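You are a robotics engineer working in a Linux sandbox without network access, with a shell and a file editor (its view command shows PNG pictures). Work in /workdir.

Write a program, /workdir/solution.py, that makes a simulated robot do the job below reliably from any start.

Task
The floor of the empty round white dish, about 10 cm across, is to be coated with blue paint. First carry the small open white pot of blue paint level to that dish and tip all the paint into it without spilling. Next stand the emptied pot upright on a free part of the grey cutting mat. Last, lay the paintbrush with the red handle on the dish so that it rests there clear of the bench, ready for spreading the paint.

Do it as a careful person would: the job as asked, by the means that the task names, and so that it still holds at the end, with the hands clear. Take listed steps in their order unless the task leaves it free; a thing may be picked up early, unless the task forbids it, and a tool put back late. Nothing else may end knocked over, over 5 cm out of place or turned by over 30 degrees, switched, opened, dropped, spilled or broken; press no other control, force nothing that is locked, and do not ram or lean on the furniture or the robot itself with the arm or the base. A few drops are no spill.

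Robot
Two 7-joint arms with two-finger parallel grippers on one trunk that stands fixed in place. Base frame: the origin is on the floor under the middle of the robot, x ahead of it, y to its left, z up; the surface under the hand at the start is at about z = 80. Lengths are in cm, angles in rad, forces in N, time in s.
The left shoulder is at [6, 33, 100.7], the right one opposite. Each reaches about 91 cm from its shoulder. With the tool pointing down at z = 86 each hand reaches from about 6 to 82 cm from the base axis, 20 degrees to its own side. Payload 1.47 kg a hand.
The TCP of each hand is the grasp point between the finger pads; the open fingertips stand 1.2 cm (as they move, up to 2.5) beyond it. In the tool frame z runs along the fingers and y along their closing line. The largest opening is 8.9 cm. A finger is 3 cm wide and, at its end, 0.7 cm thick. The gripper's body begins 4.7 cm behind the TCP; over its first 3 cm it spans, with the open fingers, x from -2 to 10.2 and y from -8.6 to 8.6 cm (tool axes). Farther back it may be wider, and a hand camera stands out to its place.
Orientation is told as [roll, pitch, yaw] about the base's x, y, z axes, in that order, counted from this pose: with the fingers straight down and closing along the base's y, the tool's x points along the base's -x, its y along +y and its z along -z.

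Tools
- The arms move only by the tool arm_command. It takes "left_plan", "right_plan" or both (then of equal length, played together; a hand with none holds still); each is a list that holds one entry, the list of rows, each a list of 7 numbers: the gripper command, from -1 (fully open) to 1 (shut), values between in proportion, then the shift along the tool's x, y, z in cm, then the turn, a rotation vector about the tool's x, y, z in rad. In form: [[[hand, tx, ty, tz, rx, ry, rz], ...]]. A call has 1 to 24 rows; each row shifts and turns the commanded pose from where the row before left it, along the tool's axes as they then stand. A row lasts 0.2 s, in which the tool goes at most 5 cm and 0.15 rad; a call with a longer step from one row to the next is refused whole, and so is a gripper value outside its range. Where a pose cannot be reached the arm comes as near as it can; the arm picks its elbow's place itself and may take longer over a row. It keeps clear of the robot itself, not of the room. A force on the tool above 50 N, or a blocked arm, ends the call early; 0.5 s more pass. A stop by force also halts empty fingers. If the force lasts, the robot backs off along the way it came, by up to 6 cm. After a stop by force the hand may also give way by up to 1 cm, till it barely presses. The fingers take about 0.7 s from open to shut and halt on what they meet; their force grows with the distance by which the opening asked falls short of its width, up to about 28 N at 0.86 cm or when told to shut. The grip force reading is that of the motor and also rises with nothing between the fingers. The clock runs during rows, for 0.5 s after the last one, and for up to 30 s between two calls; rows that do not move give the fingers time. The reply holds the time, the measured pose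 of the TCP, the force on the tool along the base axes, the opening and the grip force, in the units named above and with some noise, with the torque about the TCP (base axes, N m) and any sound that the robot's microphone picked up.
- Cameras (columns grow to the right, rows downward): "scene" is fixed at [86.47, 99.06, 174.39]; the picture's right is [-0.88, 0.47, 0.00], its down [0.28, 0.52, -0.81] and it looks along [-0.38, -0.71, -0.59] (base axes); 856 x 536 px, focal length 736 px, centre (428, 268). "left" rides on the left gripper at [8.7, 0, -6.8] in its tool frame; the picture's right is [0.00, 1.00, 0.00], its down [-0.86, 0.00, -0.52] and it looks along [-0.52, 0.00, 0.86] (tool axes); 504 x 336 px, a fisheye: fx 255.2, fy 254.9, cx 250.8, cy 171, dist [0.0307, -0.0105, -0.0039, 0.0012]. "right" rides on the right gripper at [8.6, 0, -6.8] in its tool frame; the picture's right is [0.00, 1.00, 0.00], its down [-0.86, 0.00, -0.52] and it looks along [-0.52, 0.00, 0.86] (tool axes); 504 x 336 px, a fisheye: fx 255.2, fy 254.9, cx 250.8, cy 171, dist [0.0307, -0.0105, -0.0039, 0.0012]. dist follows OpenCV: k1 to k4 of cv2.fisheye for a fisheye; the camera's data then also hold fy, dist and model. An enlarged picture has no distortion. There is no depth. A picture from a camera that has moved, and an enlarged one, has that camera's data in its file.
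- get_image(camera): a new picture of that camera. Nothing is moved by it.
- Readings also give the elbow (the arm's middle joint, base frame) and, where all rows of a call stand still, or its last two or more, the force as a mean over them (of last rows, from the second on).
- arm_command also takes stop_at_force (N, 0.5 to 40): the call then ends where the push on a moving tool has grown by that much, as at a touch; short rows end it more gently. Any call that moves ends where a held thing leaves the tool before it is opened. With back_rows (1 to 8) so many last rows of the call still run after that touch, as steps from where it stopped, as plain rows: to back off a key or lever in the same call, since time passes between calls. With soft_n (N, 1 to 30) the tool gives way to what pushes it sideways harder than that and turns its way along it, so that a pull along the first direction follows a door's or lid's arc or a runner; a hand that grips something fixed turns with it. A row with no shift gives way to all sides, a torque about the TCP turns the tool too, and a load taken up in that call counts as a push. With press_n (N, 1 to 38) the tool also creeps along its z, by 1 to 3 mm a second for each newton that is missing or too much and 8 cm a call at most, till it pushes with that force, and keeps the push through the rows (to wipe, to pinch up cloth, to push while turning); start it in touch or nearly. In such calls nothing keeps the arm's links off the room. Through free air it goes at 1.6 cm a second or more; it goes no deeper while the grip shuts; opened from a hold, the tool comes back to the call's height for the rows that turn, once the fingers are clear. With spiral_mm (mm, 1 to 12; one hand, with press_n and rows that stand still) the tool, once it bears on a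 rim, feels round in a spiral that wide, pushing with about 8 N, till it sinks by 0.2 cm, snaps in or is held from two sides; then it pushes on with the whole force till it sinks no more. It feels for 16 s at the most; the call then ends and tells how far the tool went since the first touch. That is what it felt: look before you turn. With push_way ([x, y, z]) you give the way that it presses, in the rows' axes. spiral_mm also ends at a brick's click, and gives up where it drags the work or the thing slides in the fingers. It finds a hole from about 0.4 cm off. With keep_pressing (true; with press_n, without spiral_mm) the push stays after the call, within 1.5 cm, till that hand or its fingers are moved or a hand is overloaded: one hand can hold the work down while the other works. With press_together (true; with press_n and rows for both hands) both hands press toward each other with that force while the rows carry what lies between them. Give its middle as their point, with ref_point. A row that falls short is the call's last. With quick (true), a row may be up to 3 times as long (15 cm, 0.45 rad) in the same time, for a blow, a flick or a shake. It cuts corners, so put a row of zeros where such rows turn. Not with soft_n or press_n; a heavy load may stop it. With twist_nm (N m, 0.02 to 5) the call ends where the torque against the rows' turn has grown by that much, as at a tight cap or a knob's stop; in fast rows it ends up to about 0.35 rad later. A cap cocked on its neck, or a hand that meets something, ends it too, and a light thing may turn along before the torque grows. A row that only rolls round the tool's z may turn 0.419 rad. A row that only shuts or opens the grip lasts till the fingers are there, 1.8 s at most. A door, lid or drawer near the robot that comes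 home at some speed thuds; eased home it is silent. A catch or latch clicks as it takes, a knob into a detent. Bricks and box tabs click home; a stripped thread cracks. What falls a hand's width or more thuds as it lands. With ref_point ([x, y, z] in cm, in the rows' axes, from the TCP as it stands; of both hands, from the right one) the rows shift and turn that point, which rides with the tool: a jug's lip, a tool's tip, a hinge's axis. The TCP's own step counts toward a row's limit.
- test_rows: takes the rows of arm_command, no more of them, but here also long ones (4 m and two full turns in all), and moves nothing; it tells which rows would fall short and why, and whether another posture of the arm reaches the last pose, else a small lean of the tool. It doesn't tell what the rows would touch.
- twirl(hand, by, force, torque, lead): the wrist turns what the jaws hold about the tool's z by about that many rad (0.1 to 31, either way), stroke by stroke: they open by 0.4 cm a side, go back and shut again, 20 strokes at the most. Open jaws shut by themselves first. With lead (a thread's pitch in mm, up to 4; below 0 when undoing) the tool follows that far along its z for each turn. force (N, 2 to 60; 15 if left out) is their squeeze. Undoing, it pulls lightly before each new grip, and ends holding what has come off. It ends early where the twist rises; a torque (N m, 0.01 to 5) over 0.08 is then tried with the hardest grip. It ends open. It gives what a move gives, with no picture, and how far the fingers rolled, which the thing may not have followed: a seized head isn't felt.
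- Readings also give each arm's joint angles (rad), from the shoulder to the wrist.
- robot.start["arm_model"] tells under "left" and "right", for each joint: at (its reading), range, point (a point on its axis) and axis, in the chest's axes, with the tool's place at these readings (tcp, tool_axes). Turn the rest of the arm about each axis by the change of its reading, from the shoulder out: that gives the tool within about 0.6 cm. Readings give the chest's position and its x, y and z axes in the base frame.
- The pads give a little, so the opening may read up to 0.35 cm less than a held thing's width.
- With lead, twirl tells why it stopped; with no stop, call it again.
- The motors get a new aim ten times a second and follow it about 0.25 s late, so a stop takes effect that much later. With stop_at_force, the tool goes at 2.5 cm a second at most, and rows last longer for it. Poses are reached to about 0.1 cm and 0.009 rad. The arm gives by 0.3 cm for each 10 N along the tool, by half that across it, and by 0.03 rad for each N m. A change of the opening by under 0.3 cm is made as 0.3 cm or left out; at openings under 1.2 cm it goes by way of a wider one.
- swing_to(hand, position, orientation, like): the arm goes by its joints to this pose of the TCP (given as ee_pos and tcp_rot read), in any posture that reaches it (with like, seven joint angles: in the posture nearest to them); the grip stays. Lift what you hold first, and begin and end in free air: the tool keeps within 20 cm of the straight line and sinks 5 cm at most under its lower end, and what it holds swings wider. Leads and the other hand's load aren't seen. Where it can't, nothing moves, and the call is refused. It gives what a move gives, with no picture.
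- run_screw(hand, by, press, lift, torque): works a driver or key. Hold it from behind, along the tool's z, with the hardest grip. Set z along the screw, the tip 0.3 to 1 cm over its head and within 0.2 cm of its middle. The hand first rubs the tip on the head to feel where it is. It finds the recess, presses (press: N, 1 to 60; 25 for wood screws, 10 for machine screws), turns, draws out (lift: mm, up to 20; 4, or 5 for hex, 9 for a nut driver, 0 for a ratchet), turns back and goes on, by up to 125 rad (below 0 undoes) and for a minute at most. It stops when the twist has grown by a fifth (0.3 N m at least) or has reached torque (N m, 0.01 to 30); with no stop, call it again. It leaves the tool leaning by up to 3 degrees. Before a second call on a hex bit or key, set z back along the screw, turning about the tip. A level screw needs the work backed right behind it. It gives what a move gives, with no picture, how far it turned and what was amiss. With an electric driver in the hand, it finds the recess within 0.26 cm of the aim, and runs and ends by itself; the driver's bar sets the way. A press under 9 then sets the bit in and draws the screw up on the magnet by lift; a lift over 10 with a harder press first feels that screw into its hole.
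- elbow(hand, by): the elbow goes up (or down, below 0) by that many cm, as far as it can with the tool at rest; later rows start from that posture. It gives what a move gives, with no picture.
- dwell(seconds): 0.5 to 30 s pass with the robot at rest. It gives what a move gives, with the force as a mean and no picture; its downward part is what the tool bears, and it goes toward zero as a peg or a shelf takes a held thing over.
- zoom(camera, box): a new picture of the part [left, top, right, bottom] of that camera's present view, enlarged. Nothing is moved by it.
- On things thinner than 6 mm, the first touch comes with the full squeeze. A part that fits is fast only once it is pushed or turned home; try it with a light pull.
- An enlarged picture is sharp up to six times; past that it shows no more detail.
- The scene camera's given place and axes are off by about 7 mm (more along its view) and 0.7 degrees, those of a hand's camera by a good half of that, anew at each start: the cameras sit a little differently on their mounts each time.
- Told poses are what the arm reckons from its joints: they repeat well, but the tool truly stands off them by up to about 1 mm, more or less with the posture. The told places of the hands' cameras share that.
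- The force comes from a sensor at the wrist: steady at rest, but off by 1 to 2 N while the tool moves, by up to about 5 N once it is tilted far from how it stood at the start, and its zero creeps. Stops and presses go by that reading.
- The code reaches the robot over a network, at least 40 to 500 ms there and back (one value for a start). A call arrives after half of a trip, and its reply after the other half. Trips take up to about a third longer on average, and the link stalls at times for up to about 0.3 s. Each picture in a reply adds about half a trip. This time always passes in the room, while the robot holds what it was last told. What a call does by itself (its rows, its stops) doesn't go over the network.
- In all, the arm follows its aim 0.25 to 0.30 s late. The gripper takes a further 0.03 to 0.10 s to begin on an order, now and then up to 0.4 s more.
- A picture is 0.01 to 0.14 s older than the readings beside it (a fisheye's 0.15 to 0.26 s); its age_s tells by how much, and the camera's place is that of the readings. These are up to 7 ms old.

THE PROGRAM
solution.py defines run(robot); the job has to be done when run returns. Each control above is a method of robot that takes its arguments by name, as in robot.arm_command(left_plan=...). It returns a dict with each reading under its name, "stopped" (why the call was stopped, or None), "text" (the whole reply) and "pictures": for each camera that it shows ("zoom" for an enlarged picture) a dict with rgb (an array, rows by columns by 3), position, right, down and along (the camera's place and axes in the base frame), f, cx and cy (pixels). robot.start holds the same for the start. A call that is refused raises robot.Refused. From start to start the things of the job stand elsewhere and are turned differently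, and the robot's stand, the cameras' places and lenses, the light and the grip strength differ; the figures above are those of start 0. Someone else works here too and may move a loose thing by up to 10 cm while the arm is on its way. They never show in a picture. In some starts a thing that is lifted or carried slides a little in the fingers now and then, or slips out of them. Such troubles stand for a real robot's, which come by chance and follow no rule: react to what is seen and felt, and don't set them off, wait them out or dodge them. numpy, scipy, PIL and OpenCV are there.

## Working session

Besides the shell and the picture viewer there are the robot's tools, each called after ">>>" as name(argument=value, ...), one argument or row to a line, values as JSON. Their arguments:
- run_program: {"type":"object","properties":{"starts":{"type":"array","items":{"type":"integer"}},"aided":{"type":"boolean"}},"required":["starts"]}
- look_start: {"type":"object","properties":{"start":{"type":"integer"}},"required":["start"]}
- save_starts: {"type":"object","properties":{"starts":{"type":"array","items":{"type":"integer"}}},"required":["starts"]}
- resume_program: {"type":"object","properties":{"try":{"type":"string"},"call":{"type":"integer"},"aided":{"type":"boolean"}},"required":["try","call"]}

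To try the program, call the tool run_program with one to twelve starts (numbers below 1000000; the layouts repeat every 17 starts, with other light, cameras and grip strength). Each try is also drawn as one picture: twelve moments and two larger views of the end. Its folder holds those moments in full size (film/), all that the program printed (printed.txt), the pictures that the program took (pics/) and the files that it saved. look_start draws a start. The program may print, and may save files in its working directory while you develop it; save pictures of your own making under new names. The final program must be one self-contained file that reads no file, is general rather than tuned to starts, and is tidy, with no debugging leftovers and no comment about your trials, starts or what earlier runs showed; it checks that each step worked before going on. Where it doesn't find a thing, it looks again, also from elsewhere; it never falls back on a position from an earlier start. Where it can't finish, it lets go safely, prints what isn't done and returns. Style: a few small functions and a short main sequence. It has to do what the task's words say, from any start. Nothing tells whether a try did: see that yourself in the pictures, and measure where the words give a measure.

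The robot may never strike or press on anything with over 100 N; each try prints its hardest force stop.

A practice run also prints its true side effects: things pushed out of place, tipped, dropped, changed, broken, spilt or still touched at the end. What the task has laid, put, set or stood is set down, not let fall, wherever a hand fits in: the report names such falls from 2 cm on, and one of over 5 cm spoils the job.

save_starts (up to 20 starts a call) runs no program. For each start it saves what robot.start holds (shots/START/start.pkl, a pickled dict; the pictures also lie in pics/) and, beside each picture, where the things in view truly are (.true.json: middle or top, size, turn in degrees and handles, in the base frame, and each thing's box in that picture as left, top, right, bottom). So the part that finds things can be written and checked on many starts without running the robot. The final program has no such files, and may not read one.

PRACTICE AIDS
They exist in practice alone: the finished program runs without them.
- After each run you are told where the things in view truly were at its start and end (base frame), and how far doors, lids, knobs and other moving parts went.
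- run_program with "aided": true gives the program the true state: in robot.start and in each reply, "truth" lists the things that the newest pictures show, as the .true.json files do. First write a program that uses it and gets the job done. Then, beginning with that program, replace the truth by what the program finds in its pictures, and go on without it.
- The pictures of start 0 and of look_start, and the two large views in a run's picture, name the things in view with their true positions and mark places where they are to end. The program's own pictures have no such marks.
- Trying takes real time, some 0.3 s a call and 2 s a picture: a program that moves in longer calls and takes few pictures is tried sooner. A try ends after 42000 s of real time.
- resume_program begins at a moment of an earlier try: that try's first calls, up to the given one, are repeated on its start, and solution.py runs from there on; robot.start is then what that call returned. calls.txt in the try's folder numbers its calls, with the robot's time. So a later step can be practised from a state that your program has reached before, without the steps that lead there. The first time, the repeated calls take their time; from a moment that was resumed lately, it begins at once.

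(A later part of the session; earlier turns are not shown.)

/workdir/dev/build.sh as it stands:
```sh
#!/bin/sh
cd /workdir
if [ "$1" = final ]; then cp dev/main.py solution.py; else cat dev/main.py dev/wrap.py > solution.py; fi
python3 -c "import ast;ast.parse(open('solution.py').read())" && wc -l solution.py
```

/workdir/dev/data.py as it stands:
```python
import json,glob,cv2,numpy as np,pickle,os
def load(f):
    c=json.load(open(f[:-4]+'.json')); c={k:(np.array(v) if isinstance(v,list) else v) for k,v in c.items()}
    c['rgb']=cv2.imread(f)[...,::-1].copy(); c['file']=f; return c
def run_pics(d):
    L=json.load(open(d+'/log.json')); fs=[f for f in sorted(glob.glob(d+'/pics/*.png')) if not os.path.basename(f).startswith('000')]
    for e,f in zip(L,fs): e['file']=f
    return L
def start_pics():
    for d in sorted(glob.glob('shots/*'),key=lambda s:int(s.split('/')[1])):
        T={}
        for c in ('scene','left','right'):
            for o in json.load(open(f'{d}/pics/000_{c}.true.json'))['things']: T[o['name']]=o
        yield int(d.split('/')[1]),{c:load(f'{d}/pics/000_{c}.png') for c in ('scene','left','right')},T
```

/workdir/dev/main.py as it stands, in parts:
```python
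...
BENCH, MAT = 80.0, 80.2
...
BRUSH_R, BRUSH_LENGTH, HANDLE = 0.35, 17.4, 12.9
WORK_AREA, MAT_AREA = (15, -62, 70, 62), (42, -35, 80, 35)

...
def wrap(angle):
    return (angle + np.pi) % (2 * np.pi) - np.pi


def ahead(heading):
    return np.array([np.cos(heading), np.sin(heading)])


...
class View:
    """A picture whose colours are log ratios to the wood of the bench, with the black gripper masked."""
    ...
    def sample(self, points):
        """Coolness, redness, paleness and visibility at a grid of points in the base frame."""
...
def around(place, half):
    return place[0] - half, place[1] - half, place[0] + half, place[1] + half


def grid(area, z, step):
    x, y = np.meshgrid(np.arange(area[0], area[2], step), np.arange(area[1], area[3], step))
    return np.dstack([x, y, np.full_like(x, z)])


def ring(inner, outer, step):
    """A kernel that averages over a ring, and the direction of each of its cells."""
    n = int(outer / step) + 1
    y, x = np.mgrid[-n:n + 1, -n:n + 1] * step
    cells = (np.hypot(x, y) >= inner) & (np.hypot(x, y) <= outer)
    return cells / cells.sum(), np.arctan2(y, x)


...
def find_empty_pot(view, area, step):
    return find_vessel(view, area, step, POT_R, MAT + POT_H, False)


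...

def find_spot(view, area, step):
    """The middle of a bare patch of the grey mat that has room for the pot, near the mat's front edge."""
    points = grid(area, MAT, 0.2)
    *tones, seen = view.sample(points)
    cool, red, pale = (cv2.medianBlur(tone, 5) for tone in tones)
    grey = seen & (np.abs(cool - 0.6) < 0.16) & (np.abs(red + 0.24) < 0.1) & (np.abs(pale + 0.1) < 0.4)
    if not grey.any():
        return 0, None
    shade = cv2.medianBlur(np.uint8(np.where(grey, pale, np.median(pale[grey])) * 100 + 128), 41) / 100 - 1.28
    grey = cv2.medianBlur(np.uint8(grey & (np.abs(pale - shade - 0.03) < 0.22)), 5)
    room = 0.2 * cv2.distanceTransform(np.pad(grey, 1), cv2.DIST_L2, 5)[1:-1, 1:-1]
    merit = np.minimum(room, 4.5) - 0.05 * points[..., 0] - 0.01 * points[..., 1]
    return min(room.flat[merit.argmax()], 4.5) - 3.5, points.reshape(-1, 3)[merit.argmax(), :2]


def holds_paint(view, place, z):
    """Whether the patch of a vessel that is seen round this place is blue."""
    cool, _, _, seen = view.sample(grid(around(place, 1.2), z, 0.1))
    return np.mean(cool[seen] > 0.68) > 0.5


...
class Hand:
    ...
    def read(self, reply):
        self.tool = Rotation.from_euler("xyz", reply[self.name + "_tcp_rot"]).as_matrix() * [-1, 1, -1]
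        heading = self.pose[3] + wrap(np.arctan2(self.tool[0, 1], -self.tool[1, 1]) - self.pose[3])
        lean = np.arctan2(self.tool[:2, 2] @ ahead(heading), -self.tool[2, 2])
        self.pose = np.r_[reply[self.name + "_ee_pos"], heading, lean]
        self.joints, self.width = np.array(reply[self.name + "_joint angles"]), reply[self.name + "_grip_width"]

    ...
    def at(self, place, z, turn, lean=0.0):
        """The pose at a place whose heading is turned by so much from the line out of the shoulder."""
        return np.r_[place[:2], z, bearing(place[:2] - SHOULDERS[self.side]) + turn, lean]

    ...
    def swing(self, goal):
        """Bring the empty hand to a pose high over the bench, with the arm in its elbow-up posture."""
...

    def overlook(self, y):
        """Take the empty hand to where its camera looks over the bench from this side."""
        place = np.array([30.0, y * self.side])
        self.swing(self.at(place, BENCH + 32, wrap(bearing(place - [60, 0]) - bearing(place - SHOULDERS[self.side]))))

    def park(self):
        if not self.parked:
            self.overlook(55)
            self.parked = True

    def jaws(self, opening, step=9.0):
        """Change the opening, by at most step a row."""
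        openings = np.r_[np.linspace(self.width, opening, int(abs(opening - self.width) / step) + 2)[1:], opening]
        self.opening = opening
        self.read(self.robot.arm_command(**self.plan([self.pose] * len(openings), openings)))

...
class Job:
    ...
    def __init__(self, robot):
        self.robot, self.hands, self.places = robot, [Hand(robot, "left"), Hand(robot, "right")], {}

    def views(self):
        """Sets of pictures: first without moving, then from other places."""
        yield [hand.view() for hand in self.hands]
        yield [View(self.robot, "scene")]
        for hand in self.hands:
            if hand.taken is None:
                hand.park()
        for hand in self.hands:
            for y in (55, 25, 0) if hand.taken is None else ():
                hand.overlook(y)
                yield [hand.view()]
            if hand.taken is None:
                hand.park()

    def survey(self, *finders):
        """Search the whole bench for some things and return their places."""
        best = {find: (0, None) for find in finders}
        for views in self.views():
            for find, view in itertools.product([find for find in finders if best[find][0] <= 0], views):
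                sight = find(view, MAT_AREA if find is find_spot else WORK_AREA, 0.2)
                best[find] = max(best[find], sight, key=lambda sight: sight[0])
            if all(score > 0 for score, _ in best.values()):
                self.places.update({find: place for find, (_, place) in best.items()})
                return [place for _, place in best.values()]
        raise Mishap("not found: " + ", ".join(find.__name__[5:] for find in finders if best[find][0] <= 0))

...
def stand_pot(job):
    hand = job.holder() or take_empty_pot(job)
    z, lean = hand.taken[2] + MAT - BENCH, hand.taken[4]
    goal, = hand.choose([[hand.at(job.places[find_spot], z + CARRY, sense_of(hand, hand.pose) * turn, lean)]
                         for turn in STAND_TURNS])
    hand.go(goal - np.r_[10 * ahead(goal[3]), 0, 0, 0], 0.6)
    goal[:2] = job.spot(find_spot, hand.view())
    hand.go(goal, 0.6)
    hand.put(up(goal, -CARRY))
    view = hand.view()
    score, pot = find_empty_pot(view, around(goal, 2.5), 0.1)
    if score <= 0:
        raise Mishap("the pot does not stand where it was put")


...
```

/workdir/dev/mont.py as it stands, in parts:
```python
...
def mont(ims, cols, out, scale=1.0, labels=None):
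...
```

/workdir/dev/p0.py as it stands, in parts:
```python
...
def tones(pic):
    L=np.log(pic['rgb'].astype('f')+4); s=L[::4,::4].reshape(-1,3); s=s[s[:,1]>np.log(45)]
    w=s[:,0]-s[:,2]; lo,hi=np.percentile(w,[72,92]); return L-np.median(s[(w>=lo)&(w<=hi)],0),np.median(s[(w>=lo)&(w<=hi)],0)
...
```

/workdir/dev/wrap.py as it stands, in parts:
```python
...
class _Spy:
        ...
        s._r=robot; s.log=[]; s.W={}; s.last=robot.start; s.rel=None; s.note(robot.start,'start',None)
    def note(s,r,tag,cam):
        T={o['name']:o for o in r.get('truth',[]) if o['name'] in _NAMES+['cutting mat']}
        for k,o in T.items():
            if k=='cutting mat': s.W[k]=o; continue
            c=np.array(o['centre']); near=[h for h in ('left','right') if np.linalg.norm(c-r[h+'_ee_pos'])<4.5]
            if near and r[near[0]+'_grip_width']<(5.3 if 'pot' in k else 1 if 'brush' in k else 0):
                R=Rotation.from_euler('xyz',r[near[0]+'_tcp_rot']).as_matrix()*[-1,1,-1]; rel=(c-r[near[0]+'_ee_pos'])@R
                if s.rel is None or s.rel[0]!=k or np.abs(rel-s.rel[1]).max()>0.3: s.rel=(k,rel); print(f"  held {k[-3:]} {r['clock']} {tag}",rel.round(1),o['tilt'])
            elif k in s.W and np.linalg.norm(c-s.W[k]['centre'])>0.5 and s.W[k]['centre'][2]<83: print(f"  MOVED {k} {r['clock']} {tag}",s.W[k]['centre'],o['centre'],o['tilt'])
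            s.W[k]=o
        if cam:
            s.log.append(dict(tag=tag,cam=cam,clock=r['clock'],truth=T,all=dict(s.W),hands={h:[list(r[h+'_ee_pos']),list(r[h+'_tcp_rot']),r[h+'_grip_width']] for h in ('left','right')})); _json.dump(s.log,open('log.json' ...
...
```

>>> run_program(
  starts=[0,3,8],
  aided=true,
)

```text
start 0: the program crashed; ended at 0 s after 1 calls; force stops 0; side effects: none; picture: runs/007_start0/film.png
truly, at the start (base frame, cm): blue paint pot middle [37.5, -29.5, 82.0], turned -106.0 degrees; white dish middle [25.4, 5.4, 81.2], turned 12.0 degrees; cutting mat top [64.0, -5.0, 80.2], turned -90.0 degrees; red paintbrush middle [30.2, 30.6, 80.3], turned 122.0 degrees
truly, at the end (base frame, cm): blue paint pot middle [37.5, -29.5, 82.0], turned -106.0 degrees; white dish middle [25.4, 5.4, 81.2], turned 12.0 degrees; cutting mat top [64.0, -5.0, 80.2], turned -90.0 degrees; red paintbrush middle [30.2, 30.6, 80.3], turned 122.0 degrees
Traceback (most recent call last):
  File "solution.py", line 634, in run
    _main(_Spy(robot))
    ~~~~~^^^^^^^^^^^^^
  File "solution.py", line 595, in run
    while steps and succeeds(job, steps[0]):
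                    ~~~~~~~~^^^^^^^^^^^^^^^
  File "solution.py", line 580, in succeeds
    step(job)
    ~~~~^^^^^
  File "solution.py", line 497, in pour_paint
    hand = take_full_pot(job)
  File "solution.py", line 482, in take_full_pot
    pot, dish, _ = job.survey(find_full_pot, find_dish, find_spot)
                   ~~~~~~~~~~^^^^^^^^^^^^^^^^^^^^^^^^^^^^^^^^^^^^^
  File "solution.py", line 413, in survey
    for views in self.views():
                 ~~~~~~~~~~^^
  File "solution.py", line 398, in views
    yield [hand.view() for hand in self.hands]
           ~~~~~~~~~^^
  File "solution.py", line 278, in view
    return View(self.robot, self.name)
  File "solution.py", line 66, in __init__
    self.camera = robot.get_image(camera=camera)["pictures"][camera]
                  ~~~~~~~~~~~~~~~^^^^^^^^^^^^^^^
  File "solution.py", line 627, in call
    if n=='get_image': s.note(r,tag,kw['camera'])
                       ~~~~~~^^^^^^^^^^^^^^^^^^^^
  File "solution.py", line 612, in note
    c=np.array(o['centre']); near=[h for h in ('left','right') if np.linalg.norm(c-r[h+'_ee_pos'])<4.5]
                                                                                   ~^^^^^^^^^^^^^
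KeyError: 'left_ee_pos'

start 3: the program crashed; ended at 0 s after 1 calls; force stops 0; side effects: none; picture: runs/007_start3/film.png
truly, at the start (base frame, cm): blue paint pot middle [34.7, -3.3, 82.0], turned 68.0 degrees; white dish middle [36.6, 13.3, 81.2], turned 26.0 degrees; cutting mat top [74.0, 5.0, 80.2], turned -90.0 degrees; red paintbrush middle [42.5, 29.2, 80.3], turned 116.0 degrees
truly, at the end (base frame, cm): blue paint pot middle [34.7, -3.3, 82.0], turned 68.0 degrees; white dish middle [36.6, 13.3, 81.2], turned 26.0 degrees; cutting mat top [74.0, 5.0, 80.2], turned -90.0 degrees; red paintbrush middle [42.5, 29.2, 80.3], turned 116.0 degrees
Traceback (most recent call last):
  File "solution.py", line 634, in run
    _main(_Spy(robot))
    ~~~~~^^^^^^^^^^^^^
  File "solution.py", line 595, in run
    while steps and succeeds(job, steps[0]):
                    ~~~~~~~~^^^^^^^^^^^^^^^
  File "solution.py", line 580, in succeeds
    step(job)
    ~~~~^^^^^
  File "solution.py", line 497, in pour_paint
    hand = take_full_pot(job)
  File "solution.py", line 482, in take_full_pot
    pot, dish, _ = job.survey(find_full_pot, find_dish, find_spot)
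                   ~~~~~~~~~~^^^^^^^^^^^^^^^^^^^^^^^^^^^^^^^^^^^^^
  File "solution.py", line 413, in survey
    for views in self.views():
                 ~~~~~~~~~~^^
  File "solution.py", line 398, in views
    yield [hand.view() for hand in self.hands]
           ~~~~~~~~~^^
  File "solution.py", line 278, in view
    return View(self.robot, self.name)
  File "solution.py", line 66, in __init__
    self.camera = robot.get_image(camera=camera)["pictures"][camera]
                  ~~~~~~~~~~~~~~~^^^^^^^^^^^^^^^
  File "solution.py", line 627, in call
    if n=='get_image': s.note(r,tag,kw['camera'])
                       ~~~~~~^^^^^^^^^^^^^^^^^^^^
  File "solution.py", line 612, in note
    c=np.array(o['centre']); near=[h for h in ('left','right') if np.linalg.norm(c-r[h+'_ee_pos'])<4.5]
                                                                                   ~^^^^^^^^^^^^^
KeyError: 'left_ee_pos'

start 8: the program crashed; ended at 0 s after 1 calls; force stops 0; side effects: none; picture: runs/007_start8/film.png
truly, at the start (base frame, cm): blue paint pot middle [29.4, -31.7, 82.0], turned -155.0 degrees; white dish middle [27.9, -9.0, 81.2], turned -112.0 degrees; cutting mat top [64.0, 0.0, 80.2], turned -90.0 degrees; red paintbrush middle [34.3, 41.3, 80.3], turned -145.0 degrees
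truly, at the end (base frame, cm): blue paint pot middle [29.4, -31.7, 82.0], turned -155.0 degrees; white dish middle [27.9, -9.0, 81.2], turned -112.0 degrees; cutting mat top [64.0, 0.0, 80.2], turned -90.0 degrees; red paintbrush middle [34.3, 41.3, 80.3], turned -145.0 degrees
Traceback (most recent call last):
  File "solution.py", line 634, in run
    _main(_Spy(robot))
    ~~~~~^^^^^^^^^^^^^
  File "solution.py", line 595, in run
    while steps and succeeds(job, steps[0]):
                    ~~~~~~~~^^^^^^^^^^^^^^^
  File "solution.py", line 580, in succeeds
    step(job)
    ~~~~^^^^^
  File "solution.py", line 497, in pour_paint
    hand = take_full_pot(job)
  File "solution.py", line 482, in take_full_pot
    pot, dish, _ = job.survey(find_full_pot, find_dish, find_spot)
                   ~~~~~~~~~~^^^^^^^^^^^^^^^^^^^^^^^^^^^^^^^^^^^^^
  File "solution.py", line 413, in survey
    for views in self.views():
                 ~~~~~~~~~~^^
  File "solution.py", line 398, in views
    yield [hand.view() for hand in self.hands]
           ~~~~~~~~~^^
  File "solution.py", line 278, in view
    return View(self.robot, self.name)
  File "solution.py", line 66, in __init__
    self.camera = robot.get_image(camera=camera)["pictures"][camera]
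                  ~~~~~~~~~~~~~~~^^^^^^^^^^^^^^^
  File "solution.py", line 627, in call
    if n=='get_image': s.note(r,tag,kw['camera'])
                       ~~~~~~^^^^^^^^^^^^^^^^^^^^
  File "solution.py", line 612, in note
    c=np.array(o['centre']); near=[h for h in ('left','right') if np.linalg.norm(c-r[h+'_ee_pos'])<4.5]
                                                                                   ~^^^^^^^^^^^^^
KeyError: 'left_ee_pos'
```

```bash
cd /workdir && python3 - <<'E'
s=open('dev/wrap.py').read()
s=s.replace("    def note(s,r,tag,cam):\n","    def note(s,r,tag,cam):\n        r={**s.last,**r}\n")
s=s.replace("            if n=='get_image': s.note","            if 'left_ee_pos' in r: s.last=r\n            if n=='get_image': s.note")
open('dev/wrap.py','w').write(s)
E
dev/build.sh
```

```text
636 solution.py
```

>>> run_program(
  starts=[0],
  aided=true,
)

```text
start 0: the program ran to its end; ended at 139 s after 73 calls; force stops 0; side effects: none; picture: runs/008_start0/film.png
truly, at the start (base frame, cm): blue paint pot middle [37.5, -29.5, 82.0], turned -106.0 degrees; white dish middle [25.4, 5.4, 81.2], turned 12.0 degrees; cutting mat top [64.0, -5.0, 80.2], turned -90.0 degrees; red paintbrush middle [30.2, 30.6, 80.3], turned 122.0 degrees
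truly, at the end (base frame, cm): blue paint pot middle [52.8, -24.5, 82.2], turned -73.0 degrees; white dish middle [25.4, 5.4, 81.2], turned 13.0 degrees; cutting mat top [64.0, -5.0, 80.2], turned -90.0 degrees; red paintbrush middle [25.0, 5.1, 82.8], turned 72.0 degrees; airbrush trigger middle [71.0, -50.8, 94.3], slid to -0.0 (shut 0.0, open 0.4)
truly, parts that move: airbrush trigger slides from 0 (shut) to 4 (open) mm: -0 at the start, -0 to -0 on the way, -0 at the end; tweezers leg turns from 4 (shut) to 0 (open) degrees: 4.2 at the start, 4.2 to 4.2 on the way, 4.2 at the end; airbrush power button slides from 0 (shut) to 2 (open) mm: -0 at the start, -0 to -0 on the way, -0 at the end; mixer power button slides from 0 (shut) to 2 (open) mm: -0 at the start, -0 to -0 on the way, -0 at the end
  held pot 35.1 pour_paint [-0.7  0.   0.4] 0
  held pot 43.6 pour_paint [-1.   0.   0.4] 2
  held ush 123.5 lay_brush [-0.4 -0.   2.2] 1
Done.
```

```bash
cd /workdir && cat > dev/off.py <<'E'
import sys; sys.path.insert(0,'dev')
from data import *; from mont import mont
exec(open('dev/main.py').read())
np.set_printoptions(precision=2,suppress=True,linewidth=200)
class Fake:
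    def __init__(s,p): s.p=p
    def get_image(s,camera): return {'pictures':{camera:s.p}}
def V(p): return View(Fake(load(p) if isinstance(p,str) else p),'x')
def sheet(d,sel=lambda e:True,cols=5,scale=0.7,out='view/a.png'):
    L=[e for e in run_pics(d) if sel(e)]
    mont([cv2.resize(cv2.imread(e['file']),(504,336)) for e in L],cols,out,scale,[os.path.basename(e['file'])[:5]+' '+e['tag'][-24:] for e in L])
E
python3 - <<'E'
exec(open('dev/off.py').read())
d='runs/008_start0'; sheet(d,cols=5,scale=0.6)
for e in run_pics(d):
    print(os.path.basename(e['file']),e['tag'],e['clock'],np.round(e['hands'][e['cam']][0]),find_spot(V(e['file']),MAT_AREA,0.2))
E
```

```text
001_left.png take_full_pot/survey 0.0 [ 37.  13. 110.] (1.0, array([ 52.8, -22.4]))
002_right.png take_full_pot/survey 0.0 [ 35. -17. 120.] (1.0, array([ 53.8, -24.2]))
012_right.png pour_paint/take_full_pot/home_in 18.6 [ 38. -29.  99.] (1.0, array([ 67.4, -24.6]))
016_right.png pour_paint/take_full_pot/home_in 22.8 [ 37. -30.  88.] (1.0, array([ 56.2, -24.6]))
020_right.png pour_paint/take_full_pot/home_in 27.3 [ 37. -30.  83.] (np.float32(-0.099999905), array([ 51.6, -25.8]))
026_right.png pour_paint 35.1 [ 37. -30.  87.] (1.0, array([ 54. , -24.6]))
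031_right.png pour_paint 43.6 [23.  7. 87.] (1.0, array([53.,  9.]))
042_right.png pour_paint 71.0 [24.  6. 87.] (1.0, array([52.8,  9. ]))
046_right.png stand_pot 76.3 [ 46. -15.  87.] (1.0, array([ 53. , -23.4]))
052_right.png stand_pot 86.7 [ 53. -25.  93.] (1.0, array([ 68.8, -24.6]))
053_left.png take_brush/survey 86.7 [ 30.  55. 112.] (1.0, array([53.2, 10.8]))
055_right.png take_brush/survey 86.7 [ 53. -25.  93.] (1.0, array([ 68.8, -24.6]))Traceback (most recent call last):
  File "<stdin>", line 4, in <module>
KeyError: 'scene'
```

View /workdir/view/a.png

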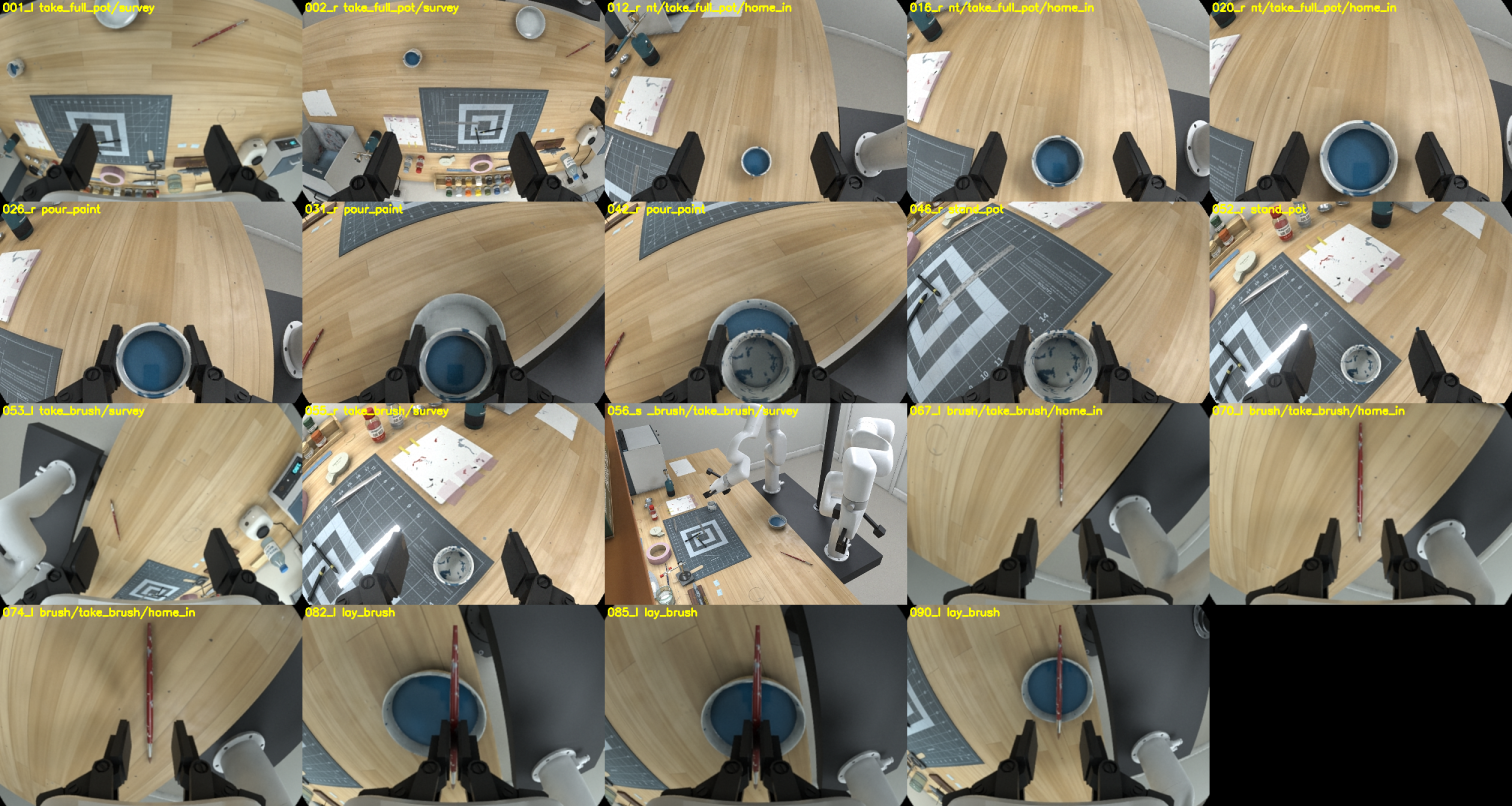

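```bash
cd /workdir && python3 - <<'E'
exec(open('dev/off.py').read())
ims=[];lb=[]
for s,pics,T in start_pics():
    if s in (0,1,4,6,9,11,14,15):
        m=T['cutting mat']['top']; v=V(pics['right' if s!=11 else 'left']); P=grid((m[0]-20,m[1]-28,m[0]+20,m[1]+28),80.2,0.1)
        v.tones=np.dstack([pics['right' if s!=11 else 'left']['rgb'][...,::-1].astype(np.float32),np.ones(v.tones.shape[:2],np.float32)])
        im=np.dstack(v.sample(P)[:3]).astype('uint8').copy()
        cv2.rectangle(im,(80,80),(320,480),(0,255,0),1); cv2.circle(im,(200-70,280-130),25,(0,0,255),1); cv2.circle(im,(200-70,280+130),25,(0,0,255),1)
        ims.append(im); lb.append(s)
mont(ims,4,'view/a.png',0.9,lb)
E
```

```text
(no output)
```

View /workdir/view/a.png

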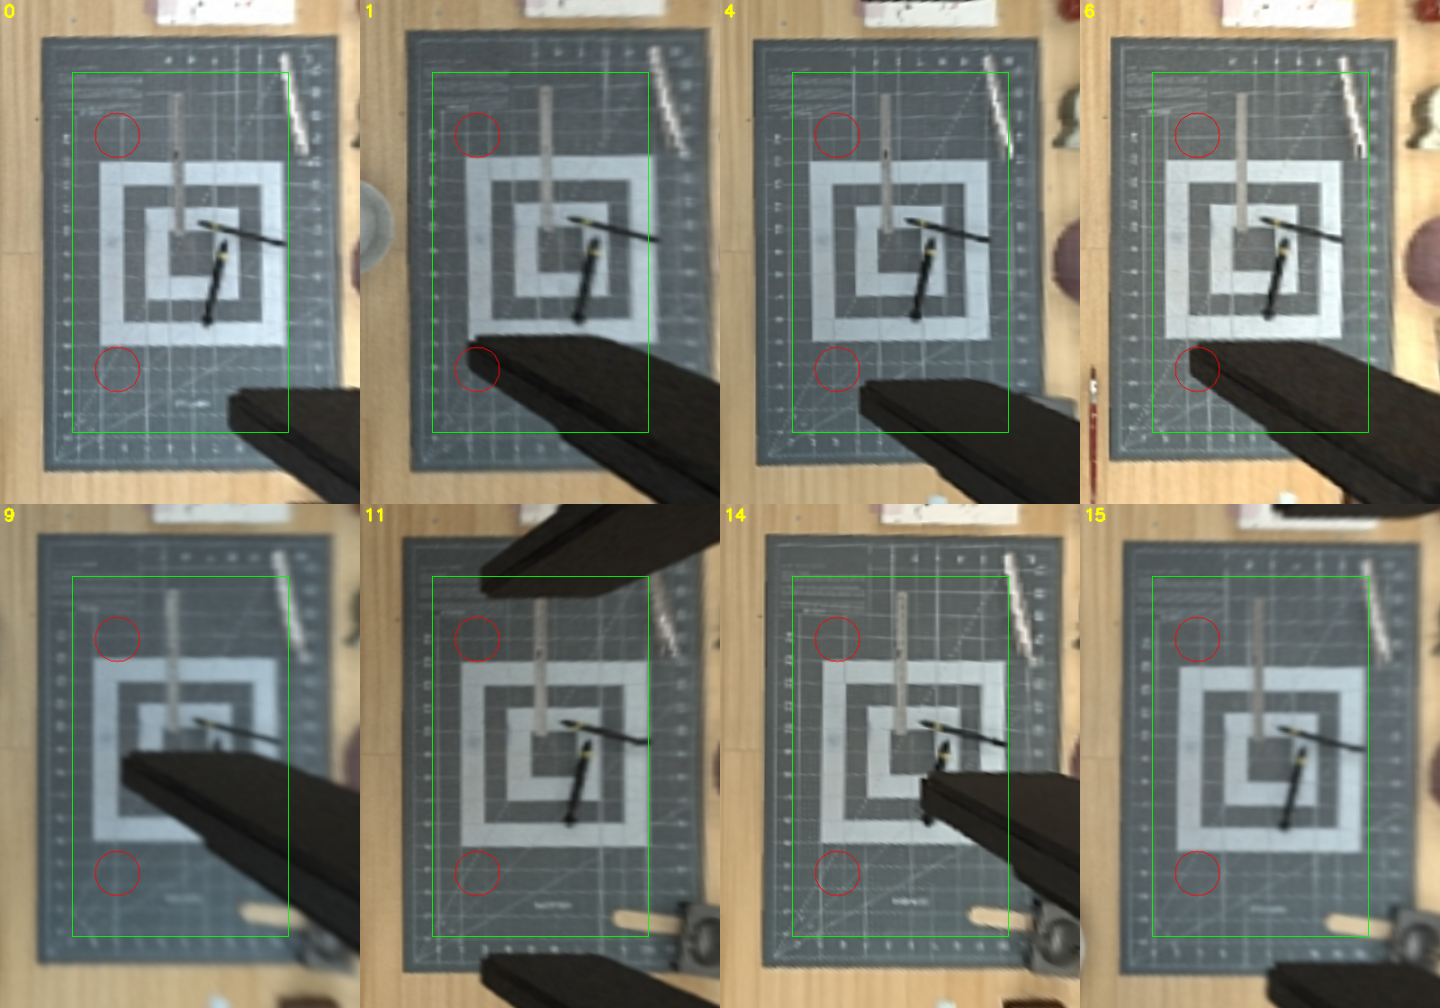

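```bash
cd /workdir && python3 - <<'E'
s=open('dev/main.py').read()
a=s.index('def find_spot'); b=s.index('def holds_paint')
s=s[:a]+'''def depth_inside(mask, step):
    return step * cv2.distanceTransform(np.pad(np.uint8(mask), 1), cv2.DIST_L2, 5)[1:-1, 1:-1]


def find_spot(view, area, _, step=0.2):
    """A bare patch with room for the pot, in the front part of the grey mat and well inside its edges."""
    points = grid(np.add(area, [-8, -8, 8, 8]), MAT, step)
    *tones, seen = view.sample(points)
    cool, red, pale = (cv2.medianBlur(tone, 5) for tone in tones)
    mat = seen & (np.abs(cool - 0.6) < 0.2) & (np.abs(red + 0.24) < 0.12) & (pale > -0.6)
    grey = mat & (pale < 0.3)
    if not grey.any():
        return 0, None
    shade = cv2.medianBlur(np.uint8(np.where(grey, pale, np.median(pale[grey])) * 100 + 128), 41) / 100 - 1.28
    bare = cv2.medianBlur(np.uint8(grey & (np.abs(pale - shade - 0.03) < 0.22)), 5)
    whole = cv2.morphologyEx(np.uint8(mat), cv2.MORPH_CLOSE, np.uint8(ring(0, 1.2, step)[0] > 0))
    score = np.minimum(np.minimum(depth_inside(bare, step) - 3.3, depth_inside(whole, step) - 6.8), 1)
    best = np.argmax(score - 0.05 * points[..., 0] - 0.01 * points[..., 1])
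    return score.flat[best], points.reshape(-1, 3)[best, :2]


'''+s[b:]
s=s.replace("WORK_AREA, MAT_AREA = (15, -62, 70, 62), (42, -35, 80, 35)","WORK_AREA, MAT_AREA = (15, -62, 70, 62), (48, -30, 75, 30)")
a=s.index('    def overlook'); b=s.index('    def jaws')
s=s[:a]+'''    def park(self):
        """Take the empty hand out of the way, to where its camera looks over the bench."""
        if not self.parked:
            self.swing(self.at((32, 52 * self.side), BENCH + 30, -1.7 * self.side, 1.1))
            self.parked = True

'''+s[b:]
a=s.index('        for hand in self.hands:\n            if hand.taken is None:\n                hand.park()'); b=s.index('    def survey')
s=s[:a]+'''        free = [hand for hand in self.hands if hand.taken is None]
        for hand in free:
            hand.park()
        yield [hand.view() for hand in free]
        for hand, y in itertools.product(free if len(free) > 1 else [], (25, 0)):
            hand.swing(hand.at((36, y * hand.side), BENCH + 34, -2.4 * hand.side))
            view = hand.view()
            hand.park()
            yield [view]

'''+s[b:]
s=s.replace("np.r_[10 * ahead(goal[3])","np.r_[13 * ahead(goal[3])")
open('dev/main.py','w').write(s)
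E
python3 - <<'E'
exec(open('dev/off.py').read())
for s,pics,T in start_pics():
    m=np.array(T['cutting mat']['top'][:2]); o=[]
    for c,p in pics.items():
        sc,pl=find_spot(V(p),MAT_AREA,0.2); o.append(f'{c[0]} {sc:4.1f} {np.round(pl-m,1)}')
    print(s,*o,sep='\t')
E
dev/build.sh
```

```text
0	s  1.0 [ -9.2 -14.8]	l  1.0 [ -8.6 -14.8]	r  1.0 [ -7.4 -16. ]
1	s  1.0 [ -7. -15.]	l  1.0 [-7.4 14.8]	r  1.0 [ -6.8 -16.8]
2	s  1.0 [ -7.2 -17. ]	l  1.0 [-7.8 14.4]	r  1.0 [ -7.6 -16. ]
3	s  1.0 [ -8.  -15.6]	l  0.8 [ -8.4 -16.2]	r  1.0 [ -7.4 -16.8]
4	s  1.0 [ -6.8 -15.4]	l  1.0 [ -8.4 -15.4]	r  1.0 [ -8.4 -15.8]
5	s  1.0 [ -9. -16.]	l  1.0 [ -6.6 -14.8]	r  1.0 [ -7.4 -16.4]
6	s  1.0 [ -8.2 -16.4]	l  1.0 [-7.6 14.6]	r  1.0 [ -8.8 -16. ]
7	s  1.0 [ -7. -16.]	l  1.0 [-8.2 14.2]	r  1.0 [ -7.4 -16.2]
8	s  1.0 [ -9.  -15.6]	l  1.0 [ -7.6 -16.6]	r  1.0 [ -7.6 -16.8]
9	s  1.0 [ -5.8 -14. ]	l  1.0 [-8.2 14.2]	r  1.0 [ -8.  -16.8]
10	s  1.0 [ -7.2 -15.8]	l  0.8 [ -8.2 -16.4]	r  1.0 [ -8.  -16.6]
11	s  1.0 [ -7.  -16.4]	l  0.7 [-7.6 14.2]	r  1.0 [ -7.8 -16. ]
12	s  1.0 [ -6.  -18.2]	l  1.0 [ -6.4 -15.4]	r  1.0 [ -8. -16.]
13	s  1.0 [ -9.  -16.4]	l  1.0 [-7.6 14.6]	r  1.0 [ -8.  -15.6]
14	s  1.0 [ -8.6 -14.4]	l  1.0 [ -7.6 -16. ]	r  1.0 [ -7.2 -16.8]
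15	s  1.0 [ -8.8 -16.2]	l  1.0 [ -7.4 -14.6]	r  1.0 [ -7.4 -16. ]
16	s  1.0 [ -6.2 -17.6]	l  1.0 [ -8.  -16.2]	r  1.0 [ -7.6 -16.4]
638 solution.py
```

```bash
cd /workdir && sed -i 's/\[Hand(robot, "left"), Hand(robot, "right")\]/[Hand(robot, "right"), Hand(robot, "left")]/' dev/main.py && dev/build.sh
```

```text
638 solution.py
```

>>> run_program(
  starts=[1,3,4,5,6,7,8,9],
  aided=true,
)

```text
start 1: the program ran to its end; ended at 209 s after 100 calls; force stops 0; side effects: none; picture: runs/009_start1/film.png
truly, at the start (base frame, cm): blue paint pot middle [37.4, -23.5, 82.0], turned -49.0 degrees; white dish middle [50.1, -3.2, 81.2], turned 179.0 degrees; cutting mat top [74.0, 0.0, 80.2], turned -90.0 degrees; red paintbrush middle [47.9, 44.7, 80.3], turned 171.0 degrees
truly, at the end (base frame, cm): blue paint pot middle [66.4, -15.8, 82.2], turned -9.0 degrees; white dish middle [50.1, -3.2, 81.2], turned 179.0 degrees; cutting mat top [74.0, 0.0, 80.2], turned -90.0 degrees; red paintbrush middle [50.1, -3.7, 82.8], turned 117.0 degrees
truly, parts that move: tweezers leg turns from 4 (shut) to 0 (open) degrees: 4.2 at the start, 4.2 to 4.2 on the way, 4.2 at the end
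  held pot 39.5 pour_paint [-2.2  0.   1.6] 0
pour_paint: the pot does not sit well in the fingers
  held pot 88.6 pour_paint [-0.9  0.   0.3] 1
  held pot 125.2 pour_paint [-1.3  0.   0.7] 9
  held ush 190.3 lay_brush [0.6 0.  2.2] 1
Done.

start 3: the program ran to its end; ended at 131 s after 69 calls; force stops 0; side effects: none; picture: runs/009_start3/film.png
truly, at the start (base frame, cm): blue paint pot middle [34.7, -3.3, 82.0], turned 68.0 degrees; white dish middle [36.6, 13.3, 81.2], turned 26.0 degrees; cutting mat top [74.0, 5.0, 80.2], turned -90.0 degrees; red paintbrush middle [42.5, 29.2, 80.3], turned 116.0 degrees
truly, at the end (base frame, cm): blue paint pot middle [66.5, -11.3, 82.2], turned 143.0 degrees; white dish middle [36.6, 13.3, 81.2], turned 26.0 degrees; cutting mat top [74.0, 5.0, 80.2], turned -90.0 degrees; red paintbrush middle [36.6, 12.6, 82.8], turned 88.0 degrees
truly, parts that move: tweezers leg turns from 4 (shut) to 0 (open) degrees: 4.2 at the start, 4.2 to 4.2 on the way, 4.2 at the end
  held pot 31.7 pour_paint [-0.6 -0.1  0.5] 0
  held ush 115.4 lay_brush [ 0.6 -0.   2.2] 1
Done.

start 4: the program ran to its end; ended at 122 s after 69 calls; force stops 0; side effects: none; picture: runs/009_start4/film.png
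truly, at the start (base frame, cm): blue paint pot middle [41.5, -10.1, 82.0], turned 36.0 degrees; white dish middle [31.4, 8.4, 81.2], turned -143.0 degrees; cutting mat top [69.0, 0.0, 80.2], turned -90.0 degrees; red paintbrush middle [51.3, 31.4, 80.3], turned 25.0 degrees; steel rule middle [68.5, -10.0, 80.2], turned -90.0 degrees
truly, at the end (base frame, cm): blue paint pot middle [61.3, -16.6, 82.2], turned 92.0 degrees; white dish middle [31.4, 8.4, 81.2], turned -143.0 degrees; cutting mat top [69.0, 0.0, 80.2], turned -90.0 degrees; red paintbrush middle [31.5, 8.4, 82.7], turned -17.0 degrees
truly, parts that move: tweezers leg turns from 4 (shut) to 0 (open) degrees: 4.2 at the start, 4.2 to 4.2 on the way, 4.2 at the end
  held pot 26.9 pour_paint [-0.9  0.1  0.3] 0
  held ush 107.0 lay_brush [-0.4 -0.1  2.2] 1
Done.

start 5: the program ran to its end; ended at 157 s after 95 calls; force stops 0; side effects: none; picture: runs/009_start5/film.png
truly, at the start (base frame, cm): blue paint pot middle [34.9, -11.9, 82.0], turned -43.0 degrees; white dish middle [33.9, 20.7, 81.2], turned -36.0 degrees; cutting mat top [69.0, 0.0, 80.2], turned -90.0 degrees; red paintbrush middle [38.3, 40.9, 80.3], turned -14.0 degrees
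truly, at the end (base frame, cm): blue paint pot middle [58.0, -6.1, 82.2], turned 6.0 degrees; white dish middle [33.9, 20.7, 81.2], turned -36.0 degrees; cutting mat top [69.0, 0.0, 80.2], turned -90.0 degrees; red paintbrush middle [38.3, 40.9, 80.3], turned -14.0 degrees
truly, parts that move: tweezers leg turns from 4 (shut) to 0 (open) degrees: 4.2 at the start, 4.2 to 4.2 on the way, 4.2 at the end; airbrush trigger slides from 0 (shut) to 4 (open) mm: -0 at the start, -0 to -0 on the way, -0 at the end; airbrush power button slides from 0 (shut) to 2 (open) mm: -0 at the start, -0 to -0 on the way, -0 at the end; holder arm turns from -100 (shut) to 100 (open) degrees: 0 at the start, 0 to 0 on the way, 0 at the end
  held pot 32.1 pour_paint [-0.6  0.1  0.4] 0
  held pot 40.7 pour_paint [-1.2  0.   0.5] 3
  stop 78.1 stand_pot stopped in row 6 (left hand): the held thing left the tool; the comman
stand_pot: the thing slipped out of the fingers
  refused swing_to stand_pot/take_empty_pot/send/swing it found no way there; nothing moved
  refused swing_to stand_pot/take_empty_pot/send/swing it found no way there; nothing moved
  refused swing_to stand_pot/take_empty_pot/send/swing it found no way there; nothing moved
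stand_pot: the arm fell short
stand_pot: the thing is not where it was seen
stand_pot: the thing is not where it was seen
stand_pot: the thing is not where it was seen
stand_pot: the thing is not where it was seen
Not done: stand_pot, lay_brush

start 6: the program ran to its end; ended at 149 s after 70 calls; force stops 0; side effects: none; picture: runs/009_start6/film.png
truly, at the start (base frame, cm): blue paint pot middle [30.4, -25.1, 82.0], turned -98.0 degrees; white dish middle [40.6, 2.9, 81.2], turned -80.0 degrees; cutting mat top [69.0, -5.0, 80.2], turned -90.0 degrees; red paintbrush middle [51.5, 16.6, 80.3], turned -91.0 degrees
truly, at the end (base frame, cm): blue paint pot middle [61.2, -21.4, 82.2], turned -55.0 degrees; white dish middle [40.6, 2.9, 81.2], turned -80.0 degrees; cutting mat top [69.0, -5.0, 80.2], turned -90.0 degrees; red paintbrush middle [40.8, 3.7, 82.8], turned -111.0 degrees
truly, parts that move: tweezers leg turns from 4 (shut) to 0 (open) degrees: 4.2 at the start, 4.2 to 4.2 on the way, 4.2 at the end; holder arm turns from -100 (shut) to 100 (open) degrees: 0 at the start, 0 to 0 on the way, 0 at the end; holder clip turns from 0 (shut) to 26 (open) degrees: -0 at the start, -0 to -0 on the way, -0 at the end
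  held pot 32.5 pour_paint [-0.6  0.   0.5] 0
  held ush 128.2 lay_brush [0.9 0.  2.3] 1
Done.

start 7: the program ran to its end; ended at 128 s after 72 calls; force stops 0; side effects: none; picture: runs/009_start7/film.png
truly, at the start (base frame, cm): blue paint pot middle [44.7, -19.7, 82.0], turned -166.0 degrees; white dish middle [32.1, -15.8, 81.2], turned -46.0 degrees; cutting mat top [69.0, -5.0, 80.2], turned -90.0 degrees; red paintbrush middle [45.7, 14.6, 80.3], turned 52.0 degrees
truly, at the end (base frame, cm): blue paint pot middle [61.5, -21.5, 82.2], turned 141.0 degrees; white dish middle [32.1, -15.8, 81.2], turned -46.0 degrees; cutting mat top [69.0, -5.0, 80.2], turned -90.0 degrees; red paintbrush middle [31.8, -16.3, 82.8], turned 15.0 degrees
truly, parts that move: tweezers leg turns from 4 (shut) to 0 (open) degrees: 4.2 at the start, 4.2 to 4.2 on the way, 4.2 at the end; airbrush trigger slides from 0 (shut) to 4 (open) mm: -0 at the start, -0 to -0 on the way, -0 at the end; holder arm turns from -100 (shut) to 100 (open) degrees: 0 at the start, 0 to 0 on the way, 0 at the end
  held pot 27.3 pour_paint [-0.6 -0.   0.6] 0
  held ush 112.1 lay_brush [ 0.1 -0.   2.2] 0
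Done.

start 8: the program ran to its end; ended at 140 s after 70 calls; force stops 0; side effects: none; picture: runs/009_start8/film.png
truly, at the start (base frame, cm): blue paint pot middle [29.4, -31.7, 82.0], turned -155.0 degrees; white dish middle [27.9, -9.0, 81.2], turned -112.0 degrees; cutting mat top [64.0, 0.0, 80.2], turned -90.0 degrees; red paintbrush middle [34.3, 41.3, 80.3], turned -145.0 degrees
truly, at the end (base frame, cm): blue paint pot middle [55.9, -16.7, 82.2], turned -169.0 degrees; white dish middle [27.9, -9.0, 81.2], turned -112.0 degrees; cutting mat top [64.0, 0.0, 80.2], turned -90.0 degrees; red paintbrush middle [28.9, -9.4, 82.7], turned 137.0 degrees; airbrush trigger middle [71.0, -45.8, 94.3], slid to -0.0 (shut 0.0, open 0.4); lilac tape piece middle [61.1, -37.8, 80.7], its own corners [[58.9, -36.1, 81.3], [59.0, -39.7, 81.3], [63.5, -39.5, 80.6], [63.3, -35.9, 80.6]], 100% lying open
truly, parts that move: mixer power button slides from 0 (shut) to 2 (open) mm: -0 at the start, -0 to -0 on the way, -0 at the end; airbrush trigger slides from 0 (shut) to 4 (open) mm: -0 at the start, -0 to -0 on the way, -0 at the end; tweezers leg turns from 4 (shut) to 0 (open) degrees: 4.2 at the start, 4.2 to 4.2 on the way, 4.2 at the end
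  held pot 30.9 pour_paint [-0.7 -0.   0.5] 0
  held ush 124.8 lay_brush [ 0.8 -0.   2.2] 1
Done.

start 9: the program ran to its end; ended at 117 s after 74 calls; force stops 0; side effects: none; picture: runs/009_start9/film.png
truly, at the start (base frame, cm): blue paint pot middle [29.4, -10.1, 82.0], turned -129.0 degrees; white dish middle [42.9, -6.8, 81.2], turned 120.0 degrees; cutting mat top [69.0, 5.0, 80.2], turned -90.0 degrees; red paintbrush middle [47.7, 25.5, 80.3], turned -98.0 degrees
truly, at the end (base frame, cm): blue paint pot middle [61.6, -11.1, 82.2], turned -84.0 degrees; white dish middle [42.9, -6.8, 81.2], turned 120.0 degrees; cutting mat top [69.0, 5.0, 80.2], turned -90.0 degrees; red paintbrush middle [43.1, -7.1, 82.8], turned -134.0 degrees
truly, parts that move: tweezers leg turns from 4 (shut) to 0 (open) degrees: 4.2 at the start, 4.2 to 4.2 on the way, 4.2 at the end; holder arm turns from -100 (shut) to 100 (open) degrees: 0 at the start, 0 to 0 on the way, 0 at the end; holder clip turns from 0 (shut) to 26 (open) degrees: -0 at the start, -0 to -0 on the way, -0 at the end
  held pot 26.2 pour_paint [-0.8 -0.   0.2] 0
  held ush 102.6 lay_brush [-0.4  0.   2.2] 1
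Done.
```

```bash
cd /workdir && python3 - <<'E'
exec(open('dev/off.py').read())
d='runs/009_start5'; L=[e for e in run_pics(d) if 'stand' in e['tag'] or 'empty' in e['tag']]
for e in L[:12]:
    v=V(e['file']); print(os.path.basename(e['file']),e['tag'][-28:],e['clock'],np.round(v.eye),find_empty_pot(v,WORK_AREA,0.2),find_empty_pot(v,around((58,-6.1),8),0.1),e['all']['blue paint pot']['centre'])
L1=[e for e in run_pics('runs/009_start1') if e['clock']<60][2:]
L=L[:9]+L1[:6]
mont([cv2.resize(cv2.imread(e['file']),(504,336)) for e in L],5,'view/a.png',0.65,[os.path.basename(e['file'])[:5]+' '+e['tag'][-24:] for e in L])
E
```

```text
046_left.png stand_pot 75.8 [57. -4. 98.] (np.float32(-0.024955213), array([69.7,  6.5])) (np.float32(-0.06289777), array([54.1, -3.7])) [57.0, -3.6, 85.5]
052_right.png take_empty_pot/survey 84.2 [ 31. -54. 121.] (np.float32(0.095434666), array([69.5,  3.5])) (np.float32(-0.049398363), array([58.5,  1.8])) [58.0, -6.1, 82.2]
053_left.png take_empty_pot/survey 84.2 [ 60. -10. 105.] (np.float32(0.0847801), array([57.9, -6.7])) (np.float32(0.1686818), array([57.8, -6.6])) [58.0, -6.1, 82.2]
069_right.png take_empty_pot/survey 106.3 [ 72.  -7. 108.] (np.float32(0.023316413), array([58.1, -5.9])) (np.float32(0.13522828), array([58., -6.])) [58.0, -6.1, 82.2]
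071_left.png take_empty_pot/survey 106.3 [ 31.  54. 121.] (np.float32(0.11703378), array([ 52.9, -53.9])) (np.float32(-0.07205117), array([57.2, -4.4])) [58.0, -6.1, 82.2]
078_right.png d_pot/take_empty_pot/home_in 117.0 [ 50. -62. 106.] (np.float32(0.0495722), array([ 21.3, -41.3])) (np.float32(0.054363072), array([ 65.1, -11.3])) [58.0, -6.1, 82.2]
082_right.png take_empty_pot/survey 120.1 [ 50. -62. 106.] (np.float32(0.023112535), array([ 65.1, -11.3])) (np.float32(0.03076765), array([ 65. , -11.1])) [58.0, -6.1, 82.2]
083_left.png take_empty_pot/survey 120.1 [ 31.  54. 121.] (np.float32(0.11547583), array([ 52.9, -53.9])) (np.float32(0.0026535392), array([57.2, -4.4])) [58.0, -6.1, 82.2]
090_right.png d_pot/take_empty_pot/home_in 126.9 [ 50. -62. 106.] (np.float32(0.04095459), array([ 65.1, -11.5])) (np.float32(0.050453603), array([ 65. , -11.5])) [58.0, -6.1, 82.2]
093_right.png take_empty_pot/survey 129.9 [ 50. -62. 106.] (np.float32(0.04006058), array([ 65.1, -11.5])) (np.float32(0.052360296), array([ 65. , -11.5])) [58.0, -6.1, 82.2]
094_left.png take_empty_pot/survey 129.9 [ 31.  54. 121.] (np.float32(0.043658733), array([ 52.5, -53.1])) (np.float32(0.00043863058), array([57.3, -4.5])) [58.0, -6.1, 82.2]
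101_right.png d_pot/take_empty_pot/home_in 136.8 [ 50. -61. 106.] (np.float32(0.025776863), array([ 68.7, -11.5])) (np.float32(0.02443242), array([ 65.1, -11.1])) [58.0, -6.1, 82.2]
```

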